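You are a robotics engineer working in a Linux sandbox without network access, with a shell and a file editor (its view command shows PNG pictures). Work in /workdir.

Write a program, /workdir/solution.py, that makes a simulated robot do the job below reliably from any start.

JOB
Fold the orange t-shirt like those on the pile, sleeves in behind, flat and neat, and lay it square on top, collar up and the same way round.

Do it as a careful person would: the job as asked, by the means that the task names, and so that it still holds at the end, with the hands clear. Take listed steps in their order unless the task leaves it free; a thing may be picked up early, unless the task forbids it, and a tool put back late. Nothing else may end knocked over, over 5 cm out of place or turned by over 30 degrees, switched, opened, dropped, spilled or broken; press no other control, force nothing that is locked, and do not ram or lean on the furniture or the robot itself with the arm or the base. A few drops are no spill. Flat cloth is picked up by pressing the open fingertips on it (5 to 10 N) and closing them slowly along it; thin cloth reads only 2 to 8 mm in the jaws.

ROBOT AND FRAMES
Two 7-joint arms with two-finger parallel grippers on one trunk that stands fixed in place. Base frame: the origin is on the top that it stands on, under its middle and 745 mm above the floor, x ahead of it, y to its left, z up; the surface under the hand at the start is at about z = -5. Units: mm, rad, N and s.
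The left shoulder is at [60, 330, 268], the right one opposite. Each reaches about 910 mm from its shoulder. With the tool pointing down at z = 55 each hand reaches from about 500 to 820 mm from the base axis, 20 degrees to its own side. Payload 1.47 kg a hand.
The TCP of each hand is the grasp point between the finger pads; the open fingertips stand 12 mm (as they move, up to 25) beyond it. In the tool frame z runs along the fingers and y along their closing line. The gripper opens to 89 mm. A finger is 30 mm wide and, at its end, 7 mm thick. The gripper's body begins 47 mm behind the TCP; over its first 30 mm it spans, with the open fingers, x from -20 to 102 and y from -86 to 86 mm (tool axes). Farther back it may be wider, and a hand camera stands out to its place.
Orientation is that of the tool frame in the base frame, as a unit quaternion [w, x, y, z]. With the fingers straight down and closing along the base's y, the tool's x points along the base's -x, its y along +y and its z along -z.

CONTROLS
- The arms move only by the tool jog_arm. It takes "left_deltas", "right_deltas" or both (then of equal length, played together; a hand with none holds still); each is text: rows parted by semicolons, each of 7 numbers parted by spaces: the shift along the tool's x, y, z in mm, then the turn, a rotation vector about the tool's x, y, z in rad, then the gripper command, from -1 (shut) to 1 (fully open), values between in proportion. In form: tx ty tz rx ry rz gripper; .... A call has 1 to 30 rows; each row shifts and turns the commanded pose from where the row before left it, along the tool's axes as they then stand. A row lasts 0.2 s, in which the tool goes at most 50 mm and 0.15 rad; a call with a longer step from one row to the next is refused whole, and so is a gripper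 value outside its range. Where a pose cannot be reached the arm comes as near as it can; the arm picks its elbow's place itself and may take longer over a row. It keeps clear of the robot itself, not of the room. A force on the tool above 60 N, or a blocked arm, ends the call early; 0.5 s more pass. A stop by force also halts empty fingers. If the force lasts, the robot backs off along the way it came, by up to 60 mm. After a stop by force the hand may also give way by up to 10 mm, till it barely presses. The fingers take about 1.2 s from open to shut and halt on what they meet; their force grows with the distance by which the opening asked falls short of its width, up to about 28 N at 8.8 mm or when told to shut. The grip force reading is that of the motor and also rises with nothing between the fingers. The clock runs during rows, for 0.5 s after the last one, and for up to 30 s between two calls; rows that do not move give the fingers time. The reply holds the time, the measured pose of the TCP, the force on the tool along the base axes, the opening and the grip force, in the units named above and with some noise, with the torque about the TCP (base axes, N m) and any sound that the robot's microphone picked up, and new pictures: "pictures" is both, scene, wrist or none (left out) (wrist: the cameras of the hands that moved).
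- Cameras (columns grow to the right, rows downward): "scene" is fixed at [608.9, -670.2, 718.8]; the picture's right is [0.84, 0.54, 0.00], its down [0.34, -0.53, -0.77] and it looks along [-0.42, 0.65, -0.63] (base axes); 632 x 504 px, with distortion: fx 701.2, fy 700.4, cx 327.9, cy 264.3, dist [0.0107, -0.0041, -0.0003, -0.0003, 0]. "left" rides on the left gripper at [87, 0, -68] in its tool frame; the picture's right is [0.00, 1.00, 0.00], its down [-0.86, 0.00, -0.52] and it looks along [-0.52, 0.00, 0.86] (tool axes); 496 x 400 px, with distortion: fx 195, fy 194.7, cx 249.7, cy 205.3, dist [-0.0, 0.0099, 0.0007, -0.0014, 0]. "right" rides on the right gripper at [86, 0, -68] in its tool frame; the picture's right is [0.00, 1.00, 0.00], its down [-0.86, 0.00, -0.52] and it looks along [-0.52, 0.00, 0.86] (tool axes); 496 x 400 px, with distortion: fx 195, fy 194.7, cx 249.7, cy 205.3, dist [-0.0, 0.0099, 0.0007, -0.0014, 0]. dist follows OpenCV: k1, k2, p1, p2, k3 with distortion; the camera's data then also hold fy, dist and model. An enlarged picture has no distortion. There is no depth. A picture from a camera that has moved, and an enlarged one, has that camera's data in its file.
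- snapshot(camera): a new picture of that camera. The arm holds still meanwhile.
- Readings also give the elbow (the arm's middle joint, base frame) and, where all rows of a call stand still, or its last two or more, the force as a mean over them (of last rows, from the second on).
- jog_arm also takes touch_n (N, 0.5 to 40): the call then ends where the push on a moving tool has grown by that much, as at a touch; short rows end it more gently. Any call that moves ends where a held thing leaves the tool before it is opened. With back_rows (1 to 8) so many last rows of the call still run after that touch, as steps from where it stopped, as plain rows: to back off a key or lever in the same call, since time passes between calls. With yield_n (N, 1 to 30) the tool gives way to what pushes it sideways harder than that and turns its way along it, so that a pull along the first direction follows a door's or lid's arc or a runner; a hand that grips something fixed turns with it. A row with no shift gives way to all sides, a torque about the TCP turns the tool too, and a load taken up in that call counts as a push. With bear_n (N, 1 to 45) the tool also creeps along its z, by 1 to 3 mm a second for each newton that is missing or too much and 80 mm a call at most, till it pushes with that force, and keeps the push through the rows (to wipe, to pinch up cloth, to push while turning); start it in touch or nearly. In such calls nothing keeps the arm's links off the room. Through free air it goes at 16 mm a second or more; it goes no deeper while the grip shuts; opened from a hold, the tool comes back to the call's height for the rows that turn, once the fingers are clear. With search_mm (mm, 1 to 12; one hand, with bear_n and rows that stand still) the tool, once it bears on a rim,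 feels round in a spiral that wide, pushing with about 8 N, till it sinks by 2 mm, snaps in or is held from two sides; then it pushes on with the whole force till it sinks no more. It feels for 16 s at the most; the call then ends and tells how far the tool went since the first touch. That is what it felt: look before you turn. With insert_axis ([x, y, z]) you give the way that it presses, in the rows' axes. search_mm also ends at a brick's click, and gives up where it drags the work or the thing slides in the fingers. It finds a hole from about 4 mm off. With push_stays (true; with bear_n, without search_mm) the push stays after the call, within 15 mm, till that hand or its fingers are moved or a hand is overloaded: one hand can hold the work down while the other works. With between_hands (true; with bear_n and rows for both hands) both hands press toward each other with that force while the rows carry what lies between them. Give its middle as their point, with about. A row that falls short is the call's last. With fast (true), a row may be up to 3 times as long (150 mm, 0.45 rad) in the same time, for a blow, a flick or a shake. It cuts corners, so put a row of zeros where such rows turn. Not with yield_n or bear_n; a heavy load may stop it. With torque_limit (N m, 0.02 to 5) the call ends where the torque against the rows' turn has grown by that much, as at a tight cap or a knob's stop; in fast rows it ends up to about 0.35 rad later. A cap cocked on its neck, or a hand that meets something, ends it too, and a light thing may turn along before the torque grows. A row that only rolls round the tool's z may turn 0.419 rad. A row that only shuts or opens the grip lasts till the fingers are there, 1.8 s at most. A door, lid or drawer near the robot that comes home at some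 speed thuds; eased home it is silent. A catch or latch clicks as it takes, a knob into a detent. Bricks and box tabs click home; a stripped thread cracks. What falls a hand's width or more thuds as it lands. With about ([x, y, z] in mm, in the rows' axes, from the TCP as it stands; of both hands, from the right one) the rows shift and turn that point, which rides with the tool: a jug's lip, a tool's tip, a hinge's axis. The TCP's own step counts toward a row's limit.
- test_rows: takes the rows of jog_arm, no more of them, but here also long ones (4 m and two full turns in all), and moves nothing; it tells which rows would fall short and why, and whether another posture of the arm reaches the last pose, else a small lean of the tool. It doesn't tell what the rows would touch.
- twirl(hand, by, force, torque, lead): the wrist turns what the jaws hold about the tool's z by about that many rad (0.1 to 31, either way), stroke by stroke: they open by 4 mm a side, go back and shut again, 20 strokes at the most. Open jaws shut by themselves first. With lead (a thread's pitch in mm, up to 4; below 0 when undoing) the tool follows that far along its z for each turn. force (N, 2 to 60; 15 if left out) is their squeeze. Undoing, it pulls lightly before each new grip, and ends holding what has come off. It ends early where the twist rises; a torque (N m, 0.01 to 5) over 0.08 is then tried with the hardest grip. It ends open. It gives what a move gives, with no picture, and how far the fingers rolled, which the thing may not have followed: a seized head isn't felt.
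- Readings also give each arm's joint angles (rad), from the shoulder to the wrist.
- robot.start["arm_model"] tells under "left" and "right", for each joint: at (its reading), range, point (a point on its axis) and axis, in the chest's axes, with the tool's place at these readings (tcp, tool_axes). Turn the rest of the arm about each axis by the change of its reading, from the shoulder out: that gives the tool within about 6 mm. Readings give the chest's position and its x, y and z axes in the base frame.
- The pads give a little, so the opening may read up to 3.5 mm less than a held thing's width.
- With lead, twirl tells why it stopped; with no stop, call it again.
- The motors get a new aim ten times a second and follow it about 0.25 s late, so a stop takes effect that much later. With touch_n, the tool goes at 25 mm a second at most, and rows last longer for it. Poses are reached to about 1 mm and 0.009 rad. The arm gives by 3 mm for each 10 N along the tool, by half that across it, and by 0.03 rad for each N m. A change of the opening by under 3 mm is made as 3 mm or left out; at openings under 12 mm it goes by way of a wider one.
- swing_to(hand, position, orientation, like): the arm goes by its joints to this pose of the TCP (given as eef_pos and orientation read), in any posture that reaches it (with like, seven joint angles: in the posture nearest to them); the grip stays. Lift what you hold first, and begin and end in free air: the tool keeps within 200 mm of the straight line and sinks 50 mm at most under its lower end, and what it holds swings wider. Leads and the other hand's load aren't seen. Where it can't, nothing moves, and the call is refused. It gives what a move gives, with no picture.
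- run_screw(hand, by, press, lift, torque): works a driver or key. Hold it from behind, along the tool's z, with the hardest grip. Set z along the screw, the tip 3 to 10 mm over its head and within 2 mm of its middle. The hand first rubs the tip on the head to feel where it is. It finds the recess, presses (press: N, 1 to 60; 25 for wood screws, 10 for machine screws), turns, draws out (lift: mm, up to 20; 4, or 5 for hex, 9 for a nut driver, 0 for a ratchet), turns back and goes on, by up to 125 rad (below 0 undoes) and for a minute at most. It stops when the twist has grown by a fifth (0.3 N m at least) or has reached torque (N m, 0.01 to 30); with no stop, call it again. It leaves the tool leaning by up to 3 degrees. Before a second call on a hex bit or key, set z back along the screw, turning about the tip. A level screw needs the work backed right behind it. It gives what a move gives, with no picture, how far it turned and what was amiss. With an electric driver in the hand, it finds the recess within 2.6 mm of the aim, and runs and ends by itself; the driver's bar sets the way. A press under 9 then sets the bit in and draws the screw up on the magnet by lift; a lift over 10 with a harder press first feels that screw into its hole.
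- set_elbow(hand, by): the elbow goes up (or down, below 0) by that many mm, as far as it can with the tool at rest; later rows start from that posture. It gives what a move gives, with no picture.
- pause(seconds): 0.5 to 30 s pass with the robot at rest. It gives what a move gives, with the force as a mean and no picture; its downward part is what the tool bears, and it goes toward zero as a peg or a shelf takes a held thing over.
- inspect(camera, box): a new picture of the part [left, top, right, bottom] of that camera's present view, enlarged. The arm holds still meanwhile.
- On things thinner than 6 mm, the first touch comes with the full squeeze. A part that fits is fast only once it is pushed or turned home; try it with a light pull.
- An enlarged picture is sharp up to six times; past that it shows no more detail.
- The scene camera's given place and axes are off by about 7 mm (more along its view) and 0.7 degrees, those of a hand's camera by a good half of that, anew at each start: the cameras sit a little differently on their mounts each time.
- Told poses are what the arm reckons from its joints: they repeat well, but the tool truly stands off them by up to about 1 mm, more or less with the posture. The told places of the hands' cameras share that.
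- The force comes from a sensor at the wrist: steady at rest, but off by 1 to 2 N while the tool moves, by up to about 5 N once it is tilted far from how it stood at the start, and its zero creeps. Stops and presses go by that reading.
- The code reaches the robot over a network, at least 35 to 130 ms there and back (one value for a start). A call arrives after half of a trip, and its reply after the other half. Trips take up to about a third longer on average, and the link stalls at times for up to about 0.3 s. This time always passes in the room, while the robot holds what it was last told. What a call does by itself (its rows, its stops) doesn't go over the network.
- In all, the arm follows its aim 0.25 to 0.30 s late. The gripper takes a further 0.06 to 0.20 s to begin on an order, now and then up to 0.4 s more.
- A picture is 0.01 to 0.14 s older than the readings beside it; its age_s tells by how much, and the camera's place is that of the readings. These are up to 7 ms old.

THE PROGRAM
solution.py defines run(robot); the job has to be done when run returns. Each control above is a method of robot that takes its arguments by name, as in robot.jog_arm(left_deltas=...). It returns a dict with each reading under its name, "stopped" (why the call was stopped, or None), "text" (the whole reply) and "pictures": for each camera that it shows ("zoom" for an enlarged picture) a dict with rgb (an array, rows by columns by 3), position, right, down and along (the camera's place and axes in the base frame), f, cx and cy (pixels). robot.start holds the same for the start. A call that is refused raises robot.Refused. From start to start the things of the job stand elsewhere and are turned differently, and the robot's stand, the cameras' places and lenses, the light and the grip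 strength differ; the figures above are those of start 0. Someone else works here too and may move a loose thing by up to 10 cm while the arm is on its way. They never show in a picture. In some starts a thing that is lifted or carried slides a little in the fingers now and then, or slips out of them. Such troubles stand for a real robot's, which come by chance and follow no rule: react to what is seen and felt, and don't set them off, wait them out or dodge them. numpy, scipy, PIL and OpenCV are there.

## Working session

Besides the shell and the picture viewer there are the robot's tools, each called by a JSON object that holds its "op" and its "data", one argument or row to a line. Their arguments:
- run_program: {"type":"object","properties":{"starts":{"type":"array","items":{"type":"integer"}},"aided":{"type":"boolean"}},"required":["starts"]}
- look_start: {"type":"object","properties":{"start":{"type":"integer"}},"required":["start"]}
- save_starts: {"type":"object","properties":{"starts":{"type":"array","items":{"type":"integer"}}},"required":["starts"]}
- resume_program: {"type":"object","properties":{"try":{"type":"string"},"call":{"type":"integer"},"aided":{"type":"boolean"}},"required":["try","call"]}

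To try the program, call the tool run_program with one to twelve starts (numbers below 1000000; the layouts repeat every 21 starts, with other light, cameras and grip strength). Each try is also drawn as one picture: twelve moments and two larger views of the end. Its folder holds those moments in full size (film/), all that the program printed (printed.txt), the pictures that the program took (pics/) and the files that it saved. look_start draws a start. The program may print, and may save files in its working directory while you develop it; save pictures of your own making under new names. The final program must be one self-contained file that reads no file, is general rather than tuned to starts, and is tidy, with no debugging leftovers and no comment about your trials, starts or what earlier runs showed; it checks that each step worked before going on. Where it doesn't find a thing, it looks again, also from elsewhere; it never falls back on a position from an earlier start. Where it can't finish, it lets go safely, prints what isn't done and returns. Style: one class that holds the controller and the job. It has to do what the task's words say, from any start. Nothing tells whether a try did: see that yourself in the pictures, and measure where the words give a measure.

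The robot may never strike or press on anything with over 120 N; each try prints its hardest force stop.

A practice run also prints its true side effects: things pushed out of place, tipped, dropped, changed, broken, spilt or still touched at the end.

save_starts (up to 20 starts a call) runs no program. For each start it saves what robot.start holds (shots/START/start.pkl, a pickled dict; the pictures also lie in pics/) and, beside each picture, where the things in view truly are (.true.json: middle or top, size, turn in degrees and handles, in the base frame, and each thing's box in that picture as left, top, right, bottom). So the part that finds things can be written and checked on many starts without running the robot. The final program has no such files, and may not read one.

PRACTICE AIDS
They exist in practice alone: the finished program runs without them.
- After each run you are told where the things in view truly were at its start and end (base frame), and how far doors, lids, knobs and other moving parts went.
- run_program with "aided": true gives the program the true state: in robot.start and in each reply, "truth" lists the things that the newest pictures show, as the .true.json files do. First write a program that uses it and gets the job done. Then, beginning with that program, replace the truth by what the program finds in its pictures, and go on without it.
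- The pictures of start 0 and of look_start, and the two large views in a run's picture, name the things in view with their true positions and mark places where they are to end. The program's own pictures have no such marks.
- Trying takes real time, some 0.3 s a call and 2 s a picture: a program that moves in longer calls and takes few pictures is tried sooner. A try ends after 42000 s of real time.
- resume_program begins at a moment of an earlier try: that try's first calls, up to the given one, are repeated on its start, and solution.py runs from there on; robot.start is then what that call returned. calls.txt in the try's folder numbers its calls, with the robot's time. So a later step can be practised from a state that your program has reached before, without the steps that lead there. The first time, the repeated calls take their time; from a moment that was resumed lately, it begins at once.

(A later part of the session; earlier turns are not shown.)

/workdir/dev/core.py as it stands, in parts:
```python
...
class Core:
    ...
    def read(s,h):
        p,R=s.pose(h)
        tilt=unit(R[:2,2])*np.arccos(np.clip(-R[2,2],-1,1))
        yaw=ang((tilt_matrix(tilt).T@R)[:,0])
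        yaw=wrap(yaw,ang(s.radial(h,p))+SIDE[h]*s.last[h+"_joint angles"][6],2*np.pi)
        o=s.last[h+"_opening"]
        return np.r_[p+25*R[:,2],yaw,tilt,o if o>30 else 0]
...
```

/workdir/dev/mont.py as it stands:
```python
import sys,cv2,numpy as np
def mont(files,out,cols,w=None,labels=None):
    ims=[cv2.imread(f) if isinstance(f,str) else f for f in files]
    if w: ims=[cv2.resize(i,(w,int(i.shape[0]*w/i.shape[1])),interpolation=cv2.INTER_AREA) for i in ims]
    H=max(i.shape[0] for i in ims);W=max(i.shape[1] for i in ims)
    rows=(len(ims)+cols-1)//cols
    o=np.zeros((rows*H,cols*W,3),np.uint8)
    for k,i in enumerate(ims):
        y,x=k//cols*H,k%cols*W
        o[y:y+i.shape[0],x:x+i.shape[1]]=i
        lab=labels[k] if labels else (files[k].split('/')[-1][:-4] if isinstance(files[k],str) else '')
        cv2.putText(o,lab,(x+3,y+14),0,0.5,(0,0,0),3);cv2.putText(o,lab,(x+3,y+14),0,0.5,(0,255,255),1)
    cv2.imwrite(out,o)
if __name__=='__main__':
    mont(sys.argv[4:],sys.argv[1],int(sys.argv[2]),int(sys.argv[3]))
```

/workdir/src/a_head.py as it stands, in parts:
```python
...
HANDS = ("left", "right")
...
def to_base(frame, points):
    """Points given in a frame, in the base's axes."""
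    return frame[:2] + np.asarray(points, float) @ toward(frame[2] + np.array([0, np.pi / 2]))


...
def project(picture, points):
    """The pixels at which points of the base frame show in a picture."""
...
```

{"op": "run_program", "data": {
  "starts": [0,1,2,3,4,5,6,7,8,9]
}}

```text
start 0: the program ran to its end; ended at 10 s after 4 calls; force stops 0; side effects: none; picture: runs/020_start0/film.png
truly, at the start (base frame, mm): orange t-shirt middle [255.0, -180.0, 21.0], its own corners (two of the hem, then the upper outer ends) [[271.0, -169.0, -3.0], [204.0, -164.0, -3.0], [162.0, -161.0, 1.0], [353.0, -169.0, -4.0]], the middle of its top edge [161.0, -114.0, -3.0], 24% lying open; folded blue t-shirt middle [241.0, -515.0, 27.0], turned -67.0 degrees; folded green t-shirt middle [249.0, -501.0, 5.0], turned -70.0 degrees
truly, at the end (base frame, mm): orange t-shirt middle [255.0, -180.0, 21.0], its own corners (two of the hem, then the upper outer ends) [[271.0, -169.0, -3.0], [204.0, -164.0, -3.0], [162.0, -161.0, 1.0], [353.0, -169.0, -4.0]], the middle of its top edge [161.0, -114.0, -3.0], 24% lying open

start 1: the program ran to its end; ended at 11 s after 4 calls; force stops 0; side effects: none; picture: runs/020_start1/film.png
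truly, at the start (base frame, mm): orange t-shirt middle [223.0, -232.0, 25.0], its own corners (two of the hem, then the upper outer ends) [[204.0, -233.0, 0.0], [259.0, -271.0, 0.0], [294.0, -295.0, 4.0], [132.0, -192.0, 0.0]], the middle of its top edge [272.0, -336.0, 1.0], 24% lying open; folded blue t-shirt middle [278.0, 181.0, 30.0], turned 96.0 degrees; folded green t-shirt middle [266.0, 170.0, 9.0], turned 93.0 degrees
truly, at the end (base frame, mm): orange t-shirt middle [223.0, -232.0, 25.0], its own corners (two of the hem, then the upper outer ends) [[204.0, -233.0, 0.0], [259.0, -271.0, 0.0], [294.0, -295.0, 4.0], [132.0, -192.0, 0.0]], the middle of its top edge [272.0, -336.0, 1.0], 24% lying open

start 2: the program ran to its end; ended at 11 s after 4 calls; force stops 0; side effects: none; picture: runs/020_start2/film.png
truly, at the start (base frame, mm): orange t-shirt middle [212.0, -137.0, 17.0], its own corners (two of the hem, then the upper outer ends) [[229.0, -130.0, -7.0], [166.0, -110.0, -7.0], [125.0, -97.0, -3.0], [310.0, -147.0, -8.0]], the middle of its top edge [135.0, -51.0, -7.0], 24% lying open; folded blue t-shirt middle [429.0, -591.0, 22.0], turned -36.0 degrees; folded green t-shirt middle [428.0, -575.0, 1.0], turned -38.0 degrees
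truly, at the end (base frame, mm): orange t-shirt middle [212.0, -137.0, 17.0], its own corners (two of the hem, then the upper outer ends) [[229.0, -130.0, -7.0], [166.0, -110.0, -7.0], [125.0, -97.0, -3.0], [310.0, -147.0, -8.0]], the middle of its top edge [135.0, -51.0, -7.0], 24% lying open

start 3: the program ran to its end; ended at 11 s after 4 calls; force stops 0; side effects: none; picture: runs/020_start3/film.png
truly, at the start (base frame, mm): orange t-shirt middle [205.0, -68.0, 26.0], its own corners (two of the hem, then the upper outer ends) [[186.0, -69.0, 1.0], [241.0, -107.0, 1.0], [276.0, -131.0, 5.0], [114.0, -29.0, 1.0]], the middle of its top edge [253.0, -172.0, 1.0], 24% lying open; folded blue t-shirt middle [309.0, 326.0, 31.0], turned 117.0 degrees; folded green t-shirt middle [303.0, 321.0, 10.0], turned 114.0 degrees
truly, at the end (base frame, mm): orange t-shirt middle [205.0, -68.0, 26.0], its own corners (two of the hem, then the upper outer ends) [[186.0, -69.0, 1.0], [241.0, -107.0, 1.0], [276.0, -131.0, 5.0], [114.0, -29.0, 1.0]], the middle of its top edge [253.0, -172.0, 1.0], 24% lying open

start 4: the program ran to its end; ended at 10 s after 4 calls; force stops 0; side effects: none; picture: runs/020_start4/film.png
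truly, at the start (base frame, mm): orange t-shirt middle [266.0, -110.0, 18.0], its own corners (two of the hem, then the upper outer ends) [[285.0, -113.0, -7.0], [241.0, -63.0, -7.0], [212.0, -32.0, -3.0], [345.0, -170.0, -7.0]], the middle of its top edge [244.0, 3.0, -6.0], 24% lying open; folded blue t-shirt middle [256.0, -481.0, 23.0], turned -92.0 degrees; folded green t-shirt middle [267.0, -477.0, 2.0], turned -95.0 degrees
truly, at the end (base frame, mm): orange t-shirt middle [266.0, -110.0, 18.0], its own corners (two of the hem, then the upper outer ends) [[285.0, -113.0, -7.0], [241.0, -63.0, -7.0], [212.0, -32.0, -3.0], [345.0, -170.0, -7.0]], the middle of its top edge [244.0, 3.0, -6.0], 24% lying open

start 5: the program ran to its end; ended at 10 s after 4 calls; force stops 0; side effects: none; picture: runs/020_start5/film.png
truly, at the start (base frame, mm): orange t-shirt middle [176.0, 55.0, 25.0], its own corners (two of the hem, then the upper outer ends) [[163.0, 69.0, 0.0], [165.0, 3.0, 0.0], [167.0, -39.0, 4.0], [153.0, 151.0, 0.0]], the middle of its top edge [121.0, -46.0, 0.0], 24% lying open; folded blue t-shirt middle [474.0, 326.0, 30.0], turned 53.0 degrees; folded green t-shirt middle [458.0, 326.0, 9.0], turned 50.0 degrees
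truly, at the end (base frame, mm): orange t-shirt middle [176.0, 55.0, 25.0], its own corners (two of the hem, then the upper outer ends) [[163.0, 69.0, 0.0], [165.0, 3.0, 0.0], [167.0, -39.0, 4.0], [153.0, 151.0, 0.0]], the middle of its top edge [121.0, -46.0, 0.0], 24% lying open; folded blue t-shirt middle [474.0, 326.0, 30.0], turned 53.0 degrees

start 6: the program ran to its end; ended at 10 s after 4 calls; force stops 0; side effects: none; picture: runs/020_start6/film.png
truly, at the start (base frame, mm): orange t-shirt middle [204.0, -148.0, 21.0], its own corners (two of the hem, then the upper outer ends) [[217.0, -134.0, -3.0], [151.0, -144.0, -3.0], [109.0, -151.0, 1.0], [297.0, -114.0, -3.0]], the middle of its top edge [97.0, -106.0, -3.0], 24% lying open; folded blue t-shirt middle [487.0, -557.0, 27.0], turned -73.0 degrees; folded green t-shirt middle [491.0, -547.0, 6.0], turned -76.0 degrees
truly, at the end (base frame, mm): orange t-shirt middle [204.0, -148.0, 21.0], its own corners (two of the hem, then the upper outer ends) [[217.0, -134.0, -3.0], [151.0, -144.0, -3.0], [109.0, -151.0, 1.0], [297.0, -114.0, -3.0]], the middle of its top edge [97.0, -106.0, -3.0], 24% lying open

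start 7: the program ran to its end; ended at 10 s after 4 calls; force stops 0; side effects: none; picture: runs/020_start7/film.png
truly, at the start (base frame, mm): orange t-shirt middle [314.0, -16.0, 25.0], its own corners (two of the hem, then the upper outer ends) [[296.0, -12.0, 0.0], [338.0, -64.0, 0.0], [365.0, -96.0, 4.0], [238.0, 47.0, 0.0]], the middle of its top edge [331.0, -129.0, 0.0], 24% lying open; folded blue t-shirt middle [462.0, 403.0, 30.0], turned 84.0 degrees; folded green t-shirt middle [449.0, 399.0, 9.0], turned 81.0 degrees
truly, at the end (base frame, mm): orange t-shirt middle [314.0, -16.0, 25.0], its own corners (two of the hem, then the upper outer ends) [[296.0, -12.0, 0.0], [338.0, -64.0, 0.0], [365.0, -96.0, 4.0], [238.0, 47.0, 0.0]], the middle of its top edge [331.0, -129.0, 0.0], 24% lying open

start 8: the program ran to its end; ended at 10 s after 4 calls; force stops 0; side effects: none; picture: runs/020_start8/film.png
truly, at the start (base frame, mm): orange t-shirt middle [347.0, 0.0, 21.0], its own corners (two of the hem, then the upper outer ends) [[331.0, 11.0, -4.0], [351.0, -53.0, -3.0], [363.0, -93.0, 1.0], [301.0, 88.0, -4.0]], the middle of its top edge [320.0, -111.0, -3.0], 24% lying open; folded blue t-shirt middle [317.0, 396.0, 26.0], turned 100.0 degrees; folded green t-shirt middle [308.0, 389.0, 5.0], turned 97.0 degrees
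truly, at the end (base frame, mm): orange t-shirt middle [347.0, 0.0, 21.0], its own corners (two of the hem, then the upper outer ends) [[331.0, 11.0, -4.0], [351.0, -53.0, -3.0], [363.0, -93.0, 1.0], [301.0, 88.0, -4.0]], the middle of its top edge [320.0, -111.0, -3.0], 24% lying open

start 9: the program ran to its end; ended at 11 s after 4 calls; force stops 0; side effects: none; picture: runs/020_start9/film.png
truly, at the start (base frame, mm): orange t-shirt middle [240.0, -14.0, 24.0], its own corners (two of the hem, then the upper outer ends) [[258.0, -7.0, 0.0], [195.0, 14.0, 0.0], [154.0, 26.0, 4.0], [339.0, -25.0, 0.0]], the middle of its top edge [164.0, 72.0, 0.0], 24% lying open; folded blue t-shirt middle [277.0, -471.0, 30.0], turned -102.0 degrees; folded green t-shirt middle [287.0, -474.0, 9.0], turned -105.0 degrees
truly, at the end (base frame, mm): orange t-shirt middle [240.0, -14.0, 24.0], its own corners (two of the hem, then the upper outer ends) [[258.0, -7.0, 0.0], [195.0, 14.0, 0.0], [154.0, 26.0, 4.0], [339.0, -25.0, 0.0]], the middle of its top edge [164.0, 72.0, 0.0], 24% lying open
```

{"op": "run_program", "data": {
  "starts": [10,11,12,13,14,15,16,17,18,19]
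}}

```text
start 10: the program ran to its end; ended at 10 s after 4 calls; force stops 0; side effects: none; picture: runs/021_start10/film.png
truly, at the start (base frame, mm): orange t-shirt middle [303.0, -188.0, 18.0], its own corners (two of the hem, then the upper outer ends) [[287.0, -199.0, -6.0], [353.0, -205.0, -6.0], [396.0, -208.0, -2.0], [205.0, -199.0, -7.0]], the middle of its top edge [396.0, -255.0, -6.0], 24% lying open
truly, at the end (base frame, mm): orange t-shirt middle [303.0, -188.0, 18.0], its own corners (two of the hem, then the upper outer ends) [[287.0, -199.0, -6.0], [353.0, -205.0, -6.0], [396.0, -208.0, -2.0], [205.0, -199.0, -7.0]], the middle of its top edge [396.0, -255.0, -6.0], 24% lying open

start 11: the program ran to its end; ended at 11 s after 4 calls; force stops 0; side effects: none; picture: runs/021_start11/film.png
truly, at the start (base frame, mm): orange t-shirt middle [267.0, 179.0, 24.0], its own corners (two of the hem, then the upper outer ends) [[250.0, 187.0, -1.0], [279.0, 127.0, -1.0], [298.0, 89.0, 3.0], [207.0, 257.0, -1.0]], the middle of its top edge [258.0, 64.0, -1.0], 24% lying open; folded blue t-shirt middle [349.0, 539.0, 29.0], turned 96.0 degrees; folded green t-shirt middle [338.0, 530.0, 8.0], turned 94.0 degrees
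truly, at the end (base frame, mm): orange t-shirt middle [267.0, 179.0, 24.0], its own corners (two of the hem, then the upper outer ends) [[250.0, 187.0, -1.0], [279.0, 127.0, -1.0], [298.0, 89.0, 3.0], [207.0, 257.0, -1.0]], the middle of its top edge [258.0, 64.0, -1.0], 24% lying open

start 12: the program ran to its end; ended at 10 s after 4 calls; force stops 0; side effects: none; picture: runs/021_start12/film.png
truly, at the start (base frame, mm): orange t-shirt middle [254.0, -238.0, 23.0], its own corners (two of the hem, then the upper outer ends) [[236.0, -244.0, -2.0], [299.0, -267.0, -2.0], [339.0, -281.0, 2.0], [156.0, -223.0, -2.0]], the middle of its top edge [327.0, -327.0, -1.0], 24% lying open; folded blue t-shirt middle [238.0, 121.0, 28.0], turned 92.0 degrees; folded green t-shirt middle [226.0, 115.0, 7.0], turned 89.0 degrees
truly, at the end (base frame, mm): orange t-shirt middle [254.0, -238.0, 23.0], its own corners (two of the hem, then the upper outer ends) [[236.0, -244.0, -2.0], [299.0, -267.0, -2.0], [339.0, -281.0, 2.0], [156.0, -223.0, -2.0]], the middle of its top edge [327.0, -327.0, -1.0], 24% lying open

start 13: the program ran to its end; ended at 10 s after 4 calls; force stops 0; side effects: none; picture: runs/021_start13/film.png
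truly, at the start (base frame, mm): orange t-shirt middle [224.0, -48.0, 16.0], its own corners (two of the hem, then the upper outer ends) [[205.0, -49.0, -8.0], [259.0, -87.0, -8.0], [294.0, -111.0, -4.0], [134.0, -7.0, -9.0]], the middle of its top edge [271.0, -152.0, -8.0], 24% lying open; folded blue t-shirt middle [351.0, 439.0, 22.0], turned 99.0 degrees; folded green t-shirt middle [340.0, 427.0, 1.0], turned 96.0 degrees
truly, at the end (base frame, mm): orange t-shirt middle [224.0, -48.0, 16.0], its own corners (two of the hem, then the upper outer ends) [[205.0, -49.0, -8.0], [259.0, -87.0, -8.0], [294.0, -111.0, -4.0], [134.0, -7.0, -9.0]], the middle of its top edge [271.0, -152.0, -8.0], 24% lying open

start 14: the program ran to its end; ended at 10 s after 4 calls; force stops 0; side effects: none; picture: runs/021_start14/film.png
truly, at the start (base frame, mm): orange t-shirt middle [163.0, 78.0, 18.0], its own corners (two of the hem, then the upper outer ends) [[145.0, 81.0, -6.0], [190.0, 32.0, -6.0], [219.0, 1.0, -2.0], [83.0, 135.0, -7.0]], the middle of its top edge [189.0, -34.0, -6.0], 24% lying open; folded blue t-shirt middle [394.0, 403.0, 24.0], turned 75.0 degrees; folded green t-shirt middle [380.0, 398.0, 3.0], turned 72.0 degrees
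truly, at the end (base frame, mm): orange t-shirt middle [163.0, 78.0, 18.0], its own corners (two of the hem, then the upper outer ends) [[145.0, 81.0, -6.0], [190.0, 32.0, -6.0], [219.0, 1.0, -2.0], [83.0, 135.0, -7.0]], the middle of its top edge [189.0, -34.0, -6.0], 24% lying open

start 15: the program ran to its end; ended at 11 s after 4 calls; force stops 0; side effects: none; picture: runs/021_start15/film.png
truly, at the start (base frame, mm): orange t-shirt middle [113.0, -155.0, 25.0], its own corners (two of the hem, then the upper outer ends) [[129.0, -144.0, 1.0], [62.0, -141.0, 1.0], [20.0, -140.0, 5.0], [211.0, -139.0, 1.0]], the middle of its top edge [16.0, -94.0, 1.0], 24% lying open; folded blue t-shirt middle [443.0, -270.0, 31.0], turned -24.0 degrees; folded green t-shirt middle [443.0, -259.0, 10.0], turned -26.0 degrees
truly, at the end (base frame, mm): orange t-shirt middle [113.0, -155.0, 25.0], its own corners (two of the hem, then the upper outer ends) [[129.0, -144.0, 1.0], [62.0, -141.0, 1.0], [20.0, -140.0, 5.0], [211.0, -139.0, 1.0]], the middle of its top edge [16.0, -94.0, 1.0], 24% lying open

start 16: the program ran to its end; ended at 10 s after 4 calls; force stops 0; side effects: none; picture: runs/021_start16/film.png
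truly, at the start (base frame, mm): orange t-shirt middle [177.0, -138.0, 20.0], its own corners (two of the hem, then the upper outer ends) [[194.0, -145.0, -5.0], [162.0, -86.0, -4.0], [141.0, -50.0, 0.0], [241.0, -213.0, -5.0]], the middle of its top edge [180.0, -23.0, -4.0], 24% lying open; folded blue t-shirt middle [62.0, -570.0, 25.0], turned -103.0 degrees; folded green t-shirt middle [72.0, -572.0, 4.0], turned -106.0 degrees
truly, at the end (base frame, mm): orange t-shirt middle [177.0, -138.0, 20.0], its own corners (two of the hem, then the upper outer ends) [[194.0, -145.0, -5.0], [162.0, -86.0, -4.0], [141.0, -50.0, 0.0], [241.0, -213.0, -5.0]], the middle of its top edge [180.0, -23.0, -4.0], 24% lying open

start 17: the program ran to its end; ended at 10 s after 4 calls; force stops 0; side effects: none; picture: runs/021_start17/film.png
truly, at the start (base frame, mm): orange t-shirt middle [279.0, -84.0, 17.0], its own corners (two of the hem, then the upper outer ends) [[297.0, -78.0, -7.0], [235.0, -53.0, -7.0], [196.0, -37.0, -3.0], [376.0, -102.0, -7.0]], the middle of its top edge [209.0, 8.0, -7.0], 24% lying open; folded blue t-shirt middle [369.0, -346.0, 23.0], turned -97.0 degrees; folded green t-shirt middle [378.0, -342.0, 2.0], turned -99.0 degrees
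truly, at the end (base frame, mm): orange t-shirt middle [279.0, -84.0, 17.0], its own corners (two of the hem, then the upper outer ends) [[297.0, -78.0, -7.0], [235.0, -53.0, -7.0], [196.0, -37.0, -3.0], [376.0, -102.0, -7.0]], the middle of its top edge [209.0, 8.0, -7.0], 24% lying open

start 18: the program ran to its end; ended at 10 s after 4 calls; force stops 0; side effects: none; picture: runs/021_start18/film.png
truly, at the start (base frame, mm): orange t-shirt middle [292.0, 271.0, 16.0], its own corners (two of the hem, then the upper outer ends) [[311.0, 272.0, -8.0], [258.0, 312.0, -8.0], [224.0, 337.0, -4.0], [381.0, 228.0, -9.0]], the middle of its top edge [248.0, 377.0, -8.0], 24% lying open; folded blue t-shirt middle [178.0, -85.0, 22.0], turned -98.0 degrees; folded green t-shirt middle [189.0, -83.0, 0.0], turned -101.0 degrees
truly, at the end (base frame, mm): orange t-shirt middle [292.0, 271.0, 16.0], its own corners (two of the hem, then the upper outer ends) [[311.0, 272.0, -8.0], [258.0, 312.0, -8.0], [224.0, 337.0, -4.0], [381.0, 228.0, -9.0]], the middle of its top edge [248.0, 377.0, -8.0], 24% lying open

start 19: the program ran to its end; ended at 10 s after 4 calls; force stops 0; side effects: none; picture: runs/021_start19/film.png
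truly, at the start (base frame, mm): orange t-shirt middle [222.0, -180.0, 21.0], its own corners (two of the hem, then the upper outer ends) [[204.0, -173.0, -3.0], [236.0, -232.0, -3.0], [256.0, -269.0, 1.0], [159.0, -104.0, -3.0]], the middle of its top edge [217.0, -295.0, -3.0], 24% lying open; folded blue t-shirt middle [286.0, 157.0, 27.0], turned 116.0 degrees; folded green t-shirt middle [280.0, 152.0, 6.0], turned 114.0 degrees
truly, at the end (base frame, mm): orange t-shirt middle [222.0, -180.0, 21.0], its own corners (two of the hem, then the upper outer ends) [[204.0, -173.0, -3.0], [236.0, -232.0, -3.0], [256.0, -269.0, 1.0], [159.0, -104.0, -3.0]], the middle of its top edge [217.0, -295.0, -3.0], 24% lying open
```

```bash
cd /workdir && cat > /tmp/v.py <<'E'
import sys,glob,pickle;sys.path.insert(0,'dev')
from mont import mont
ims=[]
for i in map(int,sys.argv[1:]):
    S=pickle.load(open(glob.glob(f'runs/02[01]_start{i}/survey.pkl')[0],'rb'))
    for h in('left','right'):
        ims+=[r['pictures'][h]['rgb'][...,::-1].copy() for r in S]
mont(ims,'dev/m.png',5,380)
E
python3 /tmp/v.py 0 10 15
```

```text
(no output)
```

View /workdir/dev/m.png

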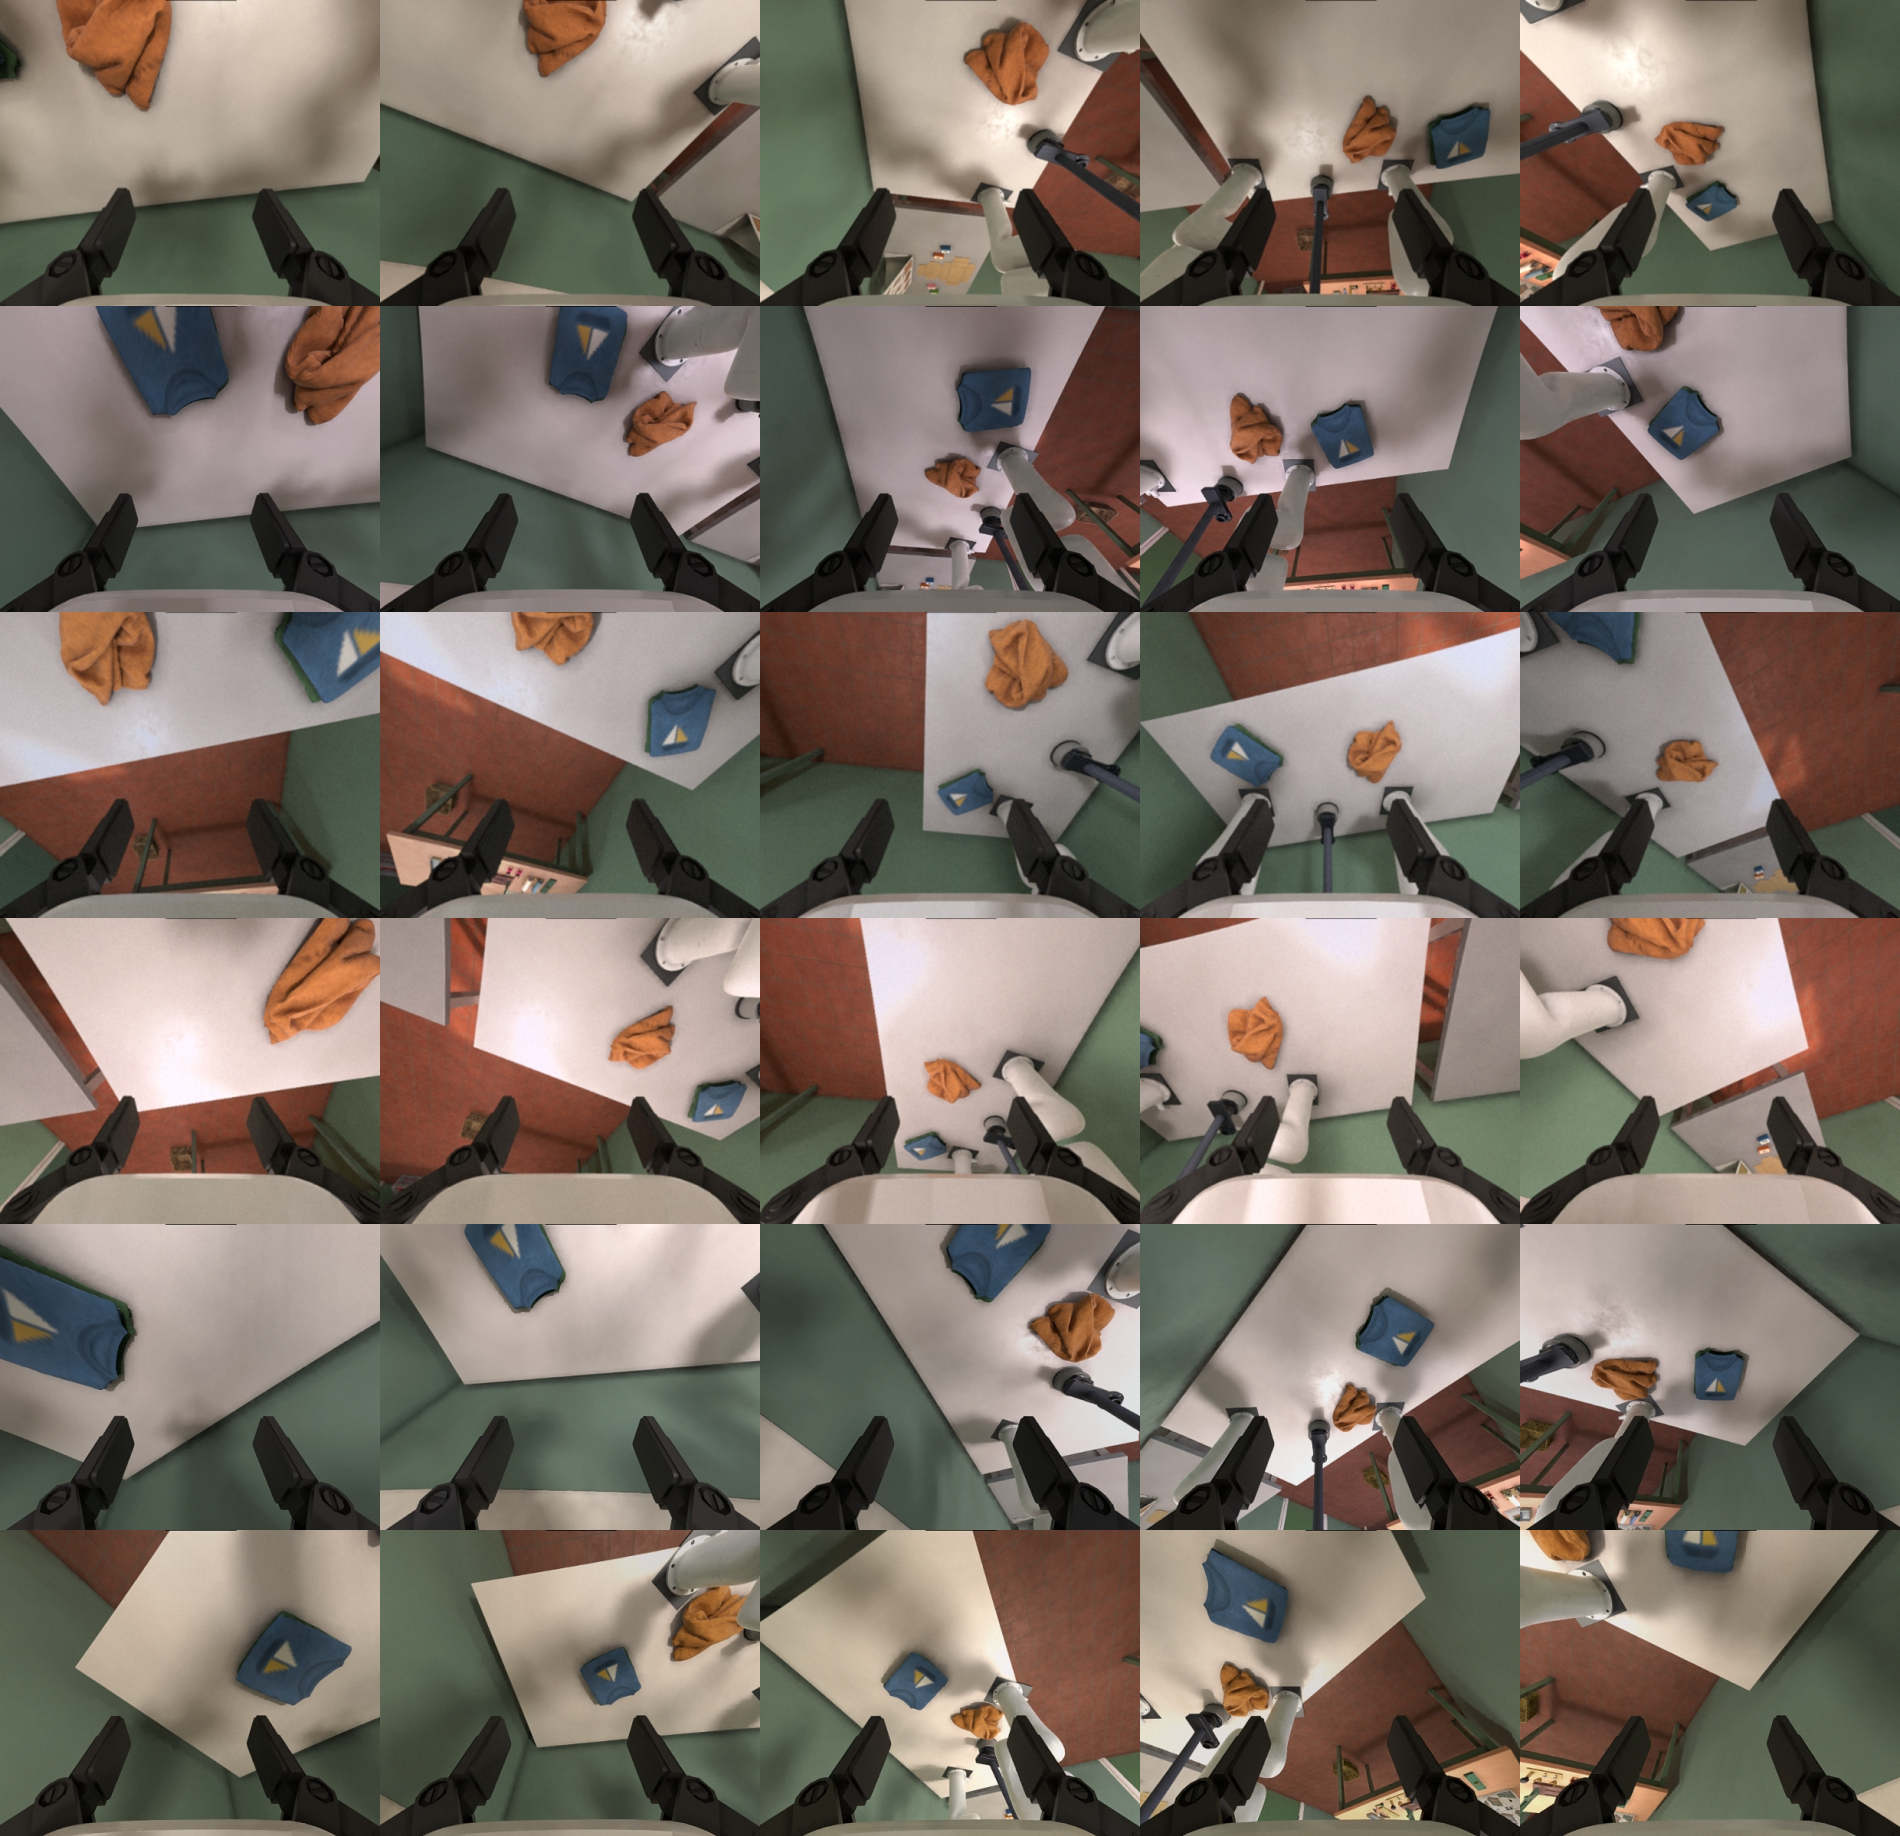

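```bash
cd /workdir && cat > dev/lib.py <<'E'
import sys,glob,pickle,time,json;sys.path.insert(0,'/workdir/dev')
from mont import mont
import numpy as np,cv2
exec("".join(open(f).read() for f in sorted(glob.glob('/workdir/src/[a-y]_*.py'))))
np.set_printoptions(precision=2,suppress=True,linewidth=170)
def survey(i): return pickle.load(open(glob.glob(f'/workdir/runs/02[01]_start{i}/survey.pkl')[0],'rb'))
class R0:
    class Refused(Exception): pass
    def __init__(s,st): s.start=st
BLUE={0:(241,-515,27,-67),1:(278,181,30,96),2:(429,-591,22,-36),3:(309,326,31,117),4:(256,-481,23,-92),5:(474,326,30,53),6:(487,-557,27,-73),7:(462,403,30,84),8:(317,396,26,100),9:(277,-471,30,-102),10:(300,305,24,130),11:(349,539,29,96),12:(238,121,28,92),13:(351,439,22,99),14:(394,403,24,75),15:(443,-270,31,-24),16:(62,-570,25,-103),17:(369,-346,23,-97),18:(178,-85,22,-98),19:(286,157,27,116)}
E
cat > /tmp/v.py <<'E'
import sys;sys.path.insert(0,'dev')
from lib import *
def chroma(rgb):
    l=np.log(cv2.GaussianBlur(rgb.astype(np.float32),(0,0),0.8)+6)
    return np.stack([l[...,0]-l[...,2],l[...,1]-(l[...,0]+l[...,2])/2],-1),l.min(-1)
ims=[]
for i in range(0,20):
    S=survey(i);H=np.zeros((200,400))
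    for h in HANDS:
        W=[]
        for r in S:
            c,b=chroma(r['pictures'][h]['rgb'][:245])
            w=np.median(c[(b>np.percentile(b,70))&(b<np.log(245))],0);W.append(w)
            d=(c-w)[b>np.log(20)];H+=np.histogram2d(-d[:,1],d[:,0],(200,400),[[-.5,.5],[-1.5,2.5]])[0]
        if i<6:print(i,h,np.round(W,2).T.tolist())
    im=cv2.applyColorMap((np.log1p(H)*28).clip(0,255).astype(np.uint8),cv2.COLORMAP_JET)
    im[::20,::50]=255
    ims.append(im)
mont(ims,'dev/m.png',4,labels=list(map(str,range(20))))
E
python3 /tmp/v.py; python3 -c "
import json;print(json.dumps(json.load(open('/workdir/shots/0/pics/000_scene.true.json')))[:2500])"
```

```text
0 left [[0.1599999964237213, 0.1599999964237213, 0.1599999964237213, 0.1599999964237213, 0.1599999964237213], [0.0, 0.0, 0.0, 0.0, -0.0]]
0 right [[0.07000000029802322, 0.07000000029802322, 0.07000000029802322, 0.07000000029802322, 0.07000000029802322], [-0.05000000074505806, -0.05999999865889549, -0.05999999865889549, -0.05999999865889549, -0.05000000074505806]]
1 left [[0.17000000178813934, 0.1599999964237213, 0.17000000178813934, 0.17000000178813934, 0.17000000178813934], [0.10000000149011612, 0.10000000149011612, 0.10999999940395355, 0.10999999940395355, 0.10999999940395355]]
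1 right [[-0.019999999552965164, -0.019999999552965164, -0.009999999776482582, -0.0, -0.009999999776482582], [0.10000000149011612, 0.10000000149011612, 0.10000000149011612, 0.10000000149011612, 0.10000000149011612]]
2 left [[0.019999999552965164, 0.019999999552965164, 0.019999999552965164, 0.029999999329447746, 0.019999999552965164], [0.05000000074505806, 0.05000000074505806, 0.03999999910593033, 0.05000000074505806, 0.03999999910593033]]
2 right [[0.07000000029802322, 0.07000000029802322, 0.07999999821186066, 0.07999999821186066, 0.07999999821186066], [-0.019999999552965164, -0.029999999329447746, -0.019999999552965164, -0.019999999552965164, -0.019999999552965164]]
3 left [[0.10000000149011612, 0.09000000357627869, 0.10000000149011612, 0.10000000149011612, 0.10000000149011612], [0.019999999552965164, 0.029999999329447746, 0.029999999329447746, 0.019999999552965164, 0.029999999329447746]]
3 right [[0.09000000357627869, 0.12999999523162842, 0.14000000059604645, 0.10999999940395355, 0.10999999940395355], [0.03999999910593033, 0.029999999329447746, 0.03999999910593033, 0.03999999910593033, 0.029999999329447746]]
4 left [[0.12999999523162842, 0.12999999523162842, 0.12999999523162842, 0.12999999523162842, 0.12999999523162842], [0.10999999940395355, 0.10999999940395355, 0.10999999940395355, 0.10999999940395355, 0.10999999940395355]]
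4 right [[0.07999999821186066, 0.07999999821186066, 0.07999999821186066, 0.07999999821186066, 0.07999999821186066], [0.029999999329447746, 0.029999999329447746, 0.029999999329447746, 0.029999999329447746, 0.029999999329447746]]
5 left [[0.07000000029802322, 0.07999999821186066, 0.09000000357627869, 0.09000000357627869, 0.09000000357627869], [0.0, 0.009999999776482582, 0.009999999776482582, 0.009999999776482582, 0.009999999776482582]]
5 right [[0.17000000178813934, 0.17000000178813934, 0.17000000178813934, 0.17000000178813934, 0.11999999731779099], [0.09000000357627869, 0.09000000357627869, 0.09000000357627869, 0.09000000357627869, 0.09000000357627869]]
{"time_s": 0.0, "things": [{"name": "orange t-shirt", "centre": [255.0, -180.0, 21.0], "corners": [[162.0, -250.0, 1.0], [283.0, -277.0, 27.0], [387.0, -152.0, 3.0], [186.0, -89.0, 3.0]], "top_z": 68.0, "own_corners": [[271.0, -169.0, -3.0], [204.0, -164.0, -3.0], [162.0, -161.0, 1.0], [353.0, -169.0, -4.0]], "lies_open": 0.24, "neck": [161.0, -114.0, -3.0], "box": [230, 321, 408, 456]}, {"name": "folded blue t-shirt", "centre": [241.0, -515.0, 27.0], "size": [189.0, 229.0, 21.0], "yaw": -67.0, "tilt": 0, "foot_top_z": [16.0, 37.0], "box": [26, 502, 217, 530]}, {"name": "folded green t-shirt", "centre": [249.0, -501.0, 5.0], "size": [189.0, 229.0, 21.0], "yaw": -70.0, "tilt": 0, "foot_top_z": [-7.0, 18.0]}]}
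numpy/_core/fromnumeric.py:3860: RuntimeWarning: Mean of empty slice.
  return _methods._mean(a, axis=axis, dtype=dtype,
numpy/_core/_methods.py:136: RuntimeWarning: invalid value encountered in divide
  ret = um.true_divide(
```

View /workdir/dev/m.png

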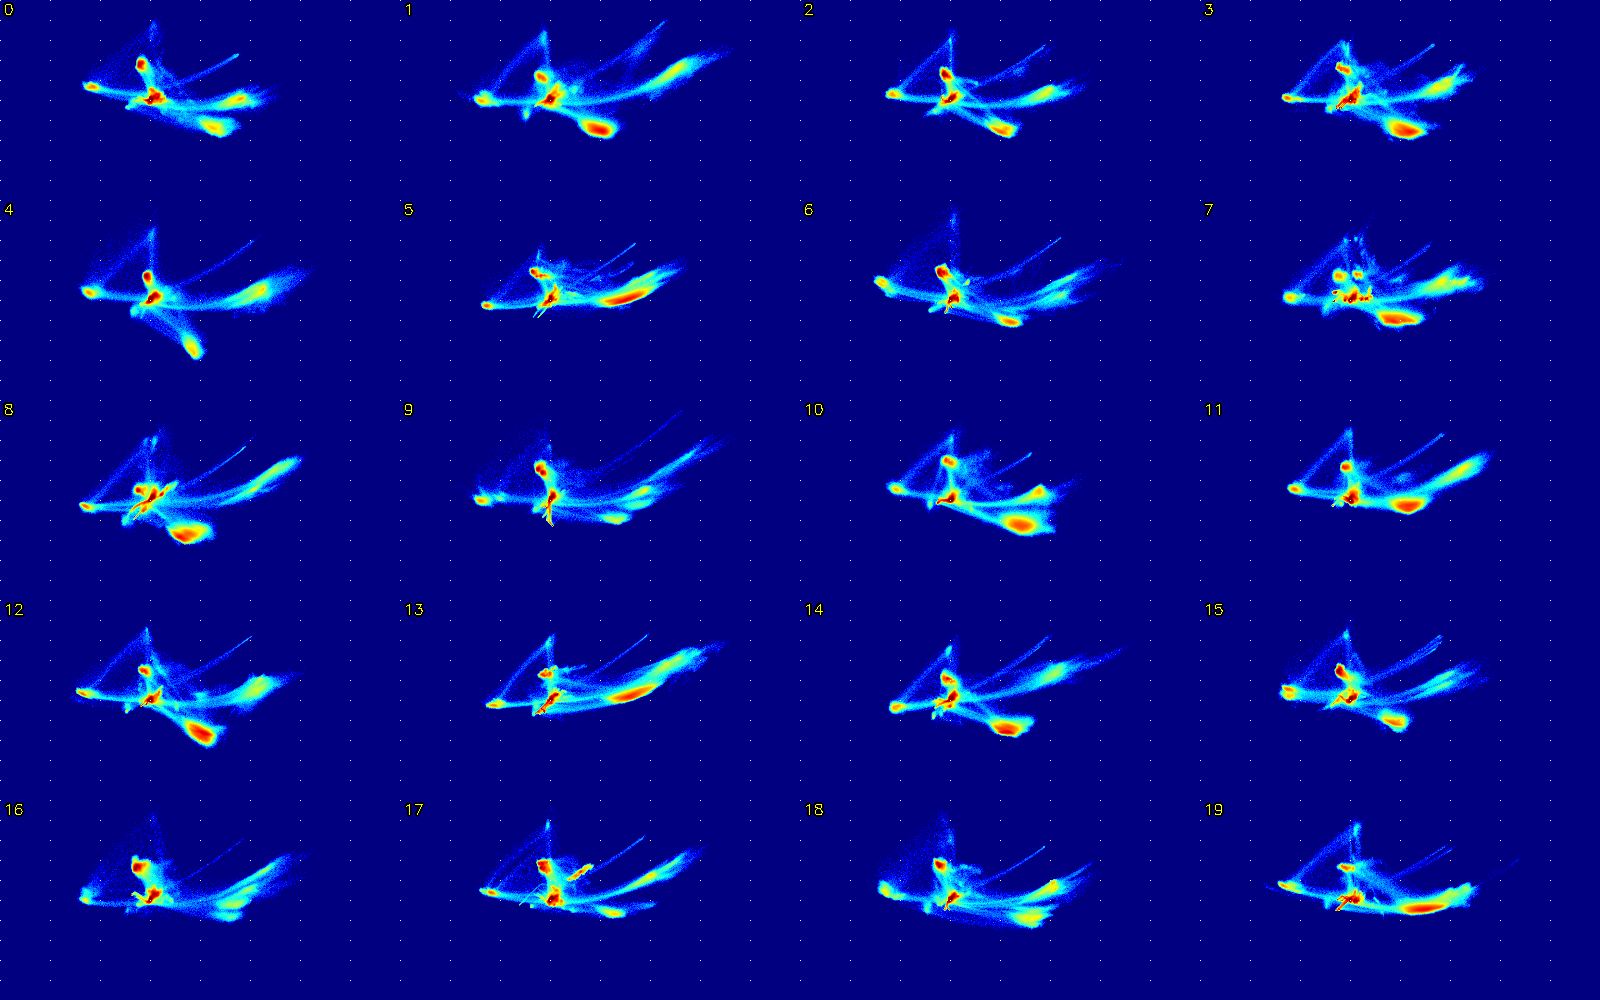

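```bash
cd /workdir && cat > /tmp/v.py <<'E'
import sys,glob,pickle;sys.path.insert(0,'dev')
from mont import mont
ims=[]
for i in map(int,sys.argv[1:]):
    S=pickle.load(open(glob.glob(f'runs/02[01]_start{i}/survey.pkl')[0],'rb'))
    for h in('left','right'):
        ims+=[r['pictures'][h]['rgb'][...,::-1].copy() for r in S[1:4]]
mont(ims,'dev/m.png',6,280)
E
python3 /tmp/v.py 7 8 17 9 13
```

```text
(no output)
```

View /workdir/dev/m.png

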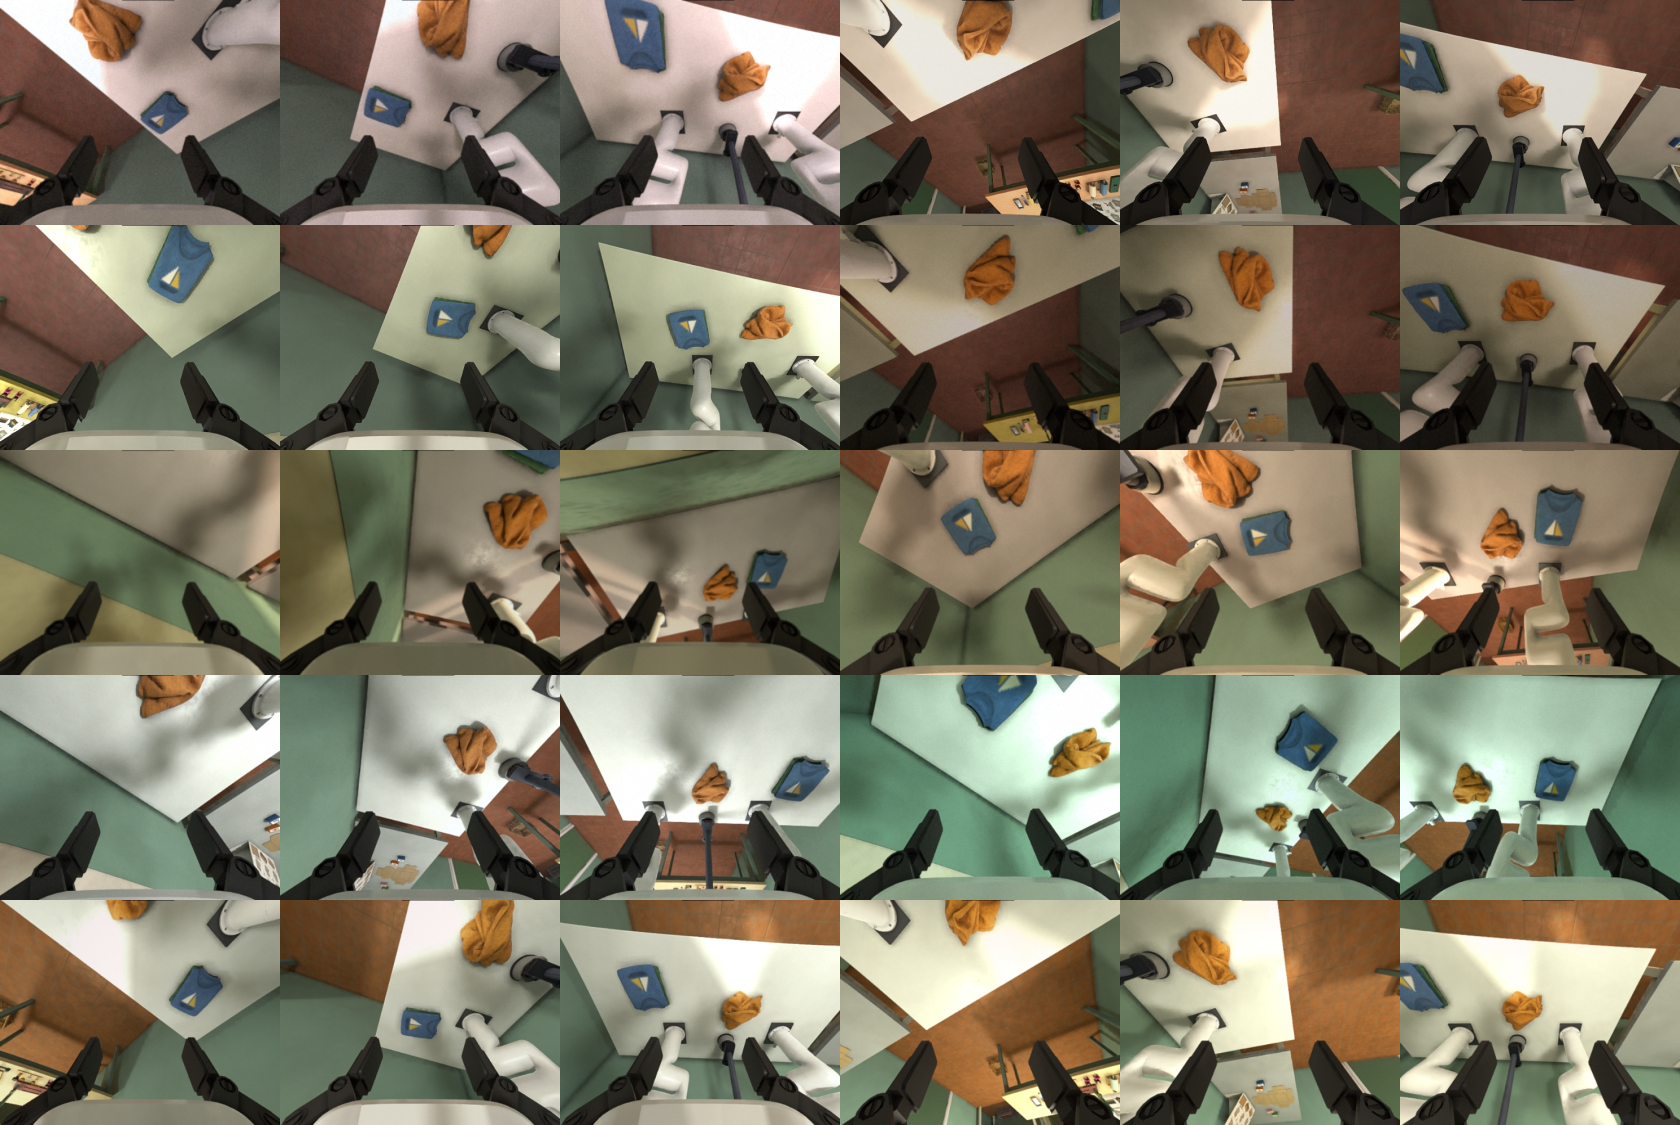

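```bash
cd /workdir && cat > /tmp/v.py <<'E'
import sys;sys.path.insert(0,'dev')
from lib import *
import warnings;warnings.simplefilter('ignore')
def sample(picture,points):
    uv=project(picture,points).astype(np.float32)
    rgb=picture['rgb'].astype(np.float32)
    rgb[240:,:175]=rgb[240:,320:]=rgb[325:]=np.nan
    return cv2.remap(rgb,uv[...,0],uv[...,1],cv2.INTER_LINEAR,borderValue=(np.nan,)*3)
def grid(frame,us,vs,z):
    p=to_base(frame,np.stack(np.meshgrid(us,vs,indexing='ij'),-1))
    return np.concatenate([p,np.full(p.shape[:2]+(1,),z)],-1)
ims=[]
for i in range(0,20):
    t0=time.time()
    S=survey(i);pics=[r['pictures'][h] for r in S for h in HANDS]
    at=np.arange(-1200,1201,8.)
    frame=np.array([200,0,0.])
    for k in range(2):
        G=grid(frame,at,at,-5)
        L=np.array([np.log(sample(p,G).mean(-1)+10) for p in pics])
        g=np.nanmean(np.gradient(L,axis=(1,2)),1)
        if k==0:
            c=np.nan_to_num(g[0])+1j*np.nan_to_num(g[1]); c=cv2.GaussianBlur(c.real,(0,0),2)+1j*cv2.GaussianBlur(c.imag,(0,0),2)
            frame[2]=np.angle(np.sum(c**4/(abs(c)**2+1e-9)))/4
    span=np.array([[-300,300],[-300,300.]]);st=np.zeros((2,2))
    for it in range(2):
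        for ax in range(2):
            sel=(at>span[1-ax,0])&(at<span[1-ax,1])
            prof=np.nan_to_num(np.moveaxis(g[ax],ax,0)[:,sel]); prof=np.median(prof,1)
            for s,sg in enumerate((-1,1)):
                sc=-sg*prof*(sg*at>50)*np.exp(-abs(at)/1000)
                span[ax,s]=at[sc.argmax()];st[ax,s]=sc.max()/max(1e-3,sc[abs(at-span[ax,s])>40].max())
    print(i,round(np.degrees(frame[2]),1),span.ravel(),np.diff(span).ravel(),st.ravel(),round(time.time()-t0,2))
    im=np.nan_to_num(np.nanmedian([sample(p,G) for p in pics],0))[...,::-1].astype(np.uint8).copy()
    b=((span+1200)/8).astype(int);cv2.rectangle(im,(b[1,0],b[0,0]),(b[1,1],b[0,1]),(0,0,255));ims.append(im[::-1,::-1])
mont(ims,'dev/m.png',5,labels=list(map(str,range(20))))
E
python3 /tmp/v.py
```

```text
0 11.1 [-280.  472. -944.  416.] [ 752. 1360.] [17.02 22.13 14.61 25.  ] 0.15
1 -0.3 [-440.  320. -816.  552.] [ 760. 1368.] [ 2.96  2.47 12.28  9.31] 0.1
2 42.1 [-400.  360. -864.  480.] [ 760. 1344.] [ 9.12 31.39 21.78 13.16] 0.1
3 -4.5 [-464.  288. -608.  752.] [ 752. 1360.] [ 4.78 50.34 24.31 16.03] 0.1
4 -1.4 [-256.  496. -800.  536.] [ 752. 1336.] [ 7.    4.54  2.83 11.97] 0.1
5 40.9 [ -80.  792. -256.  504.] [872. 760.] [ 1.72 21.93  6.06 18.12] 0.11
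6 37.9 [-384.  360. -912.  232.] [ 744. 1144.] [ 4.11  4.68 10.48  2.17] 0.12
7 -9.5 [-424.  336. -576.  784.] [ 760. 1360.] [ 2.06 81.02 37.38  7.43] 0.11
8 -10.1 [-424.  336. -568.  792.] [ 760. 1360.] [ 5.62 30.8   3.74  7.55] 0.1
9 -3.3 [-248.  504. -792.  560.] [ 752. 1352.] [13.43 39.96  6.16 22.7 ] 0.1
10 12.2 [-392.  352. -776.  568.] [ 744. 1344.] [27.14 44.71 28.22 16.86] 0.1
11 -10.9 [-432.  344. -464.  904.] [ 776. 1368.] [ 2.08 42.98  2.31  2.75] 0.1
12 -1.6 [-456.  304. -824.  544.] [ 760. 1368.] [21.16 61.29 12.62 29.74] 0.1
13 -5.2 [-400.  352. -608.  744.] [ 752. 1352.] [15.72 26.78 26.7   4.28] 0.1
14 -28.8 [-488.  264. -536.  824.] [ 752. 1360.] [ 2.07  1.43 45.34  2.93] 0.1
15 -42.4 [-248.  760. -416.  368.] [1008.  784.] [2.51 6.74 4.72 4.36] 0.1
16 -0.9 [-288.  464. -896.  464.] [ 752. 1360.] [158.53  44.7   11.66  32.28] 0.1
17 10.2 [-256.  488. -808.  536.] [ 744. 1344.] [11.15 12.13  4.4   9.76] 0.1
18 -9.3 [-256.  496. -496.  856.] [ 752. 1352.] [ 65.2   67.59  34.43 196.77] 0.1
19 -4.8 [-464.  312. -776.  112.] [776. 888.] [ 7.42 31.97 13.81  1.26] 0.1
```

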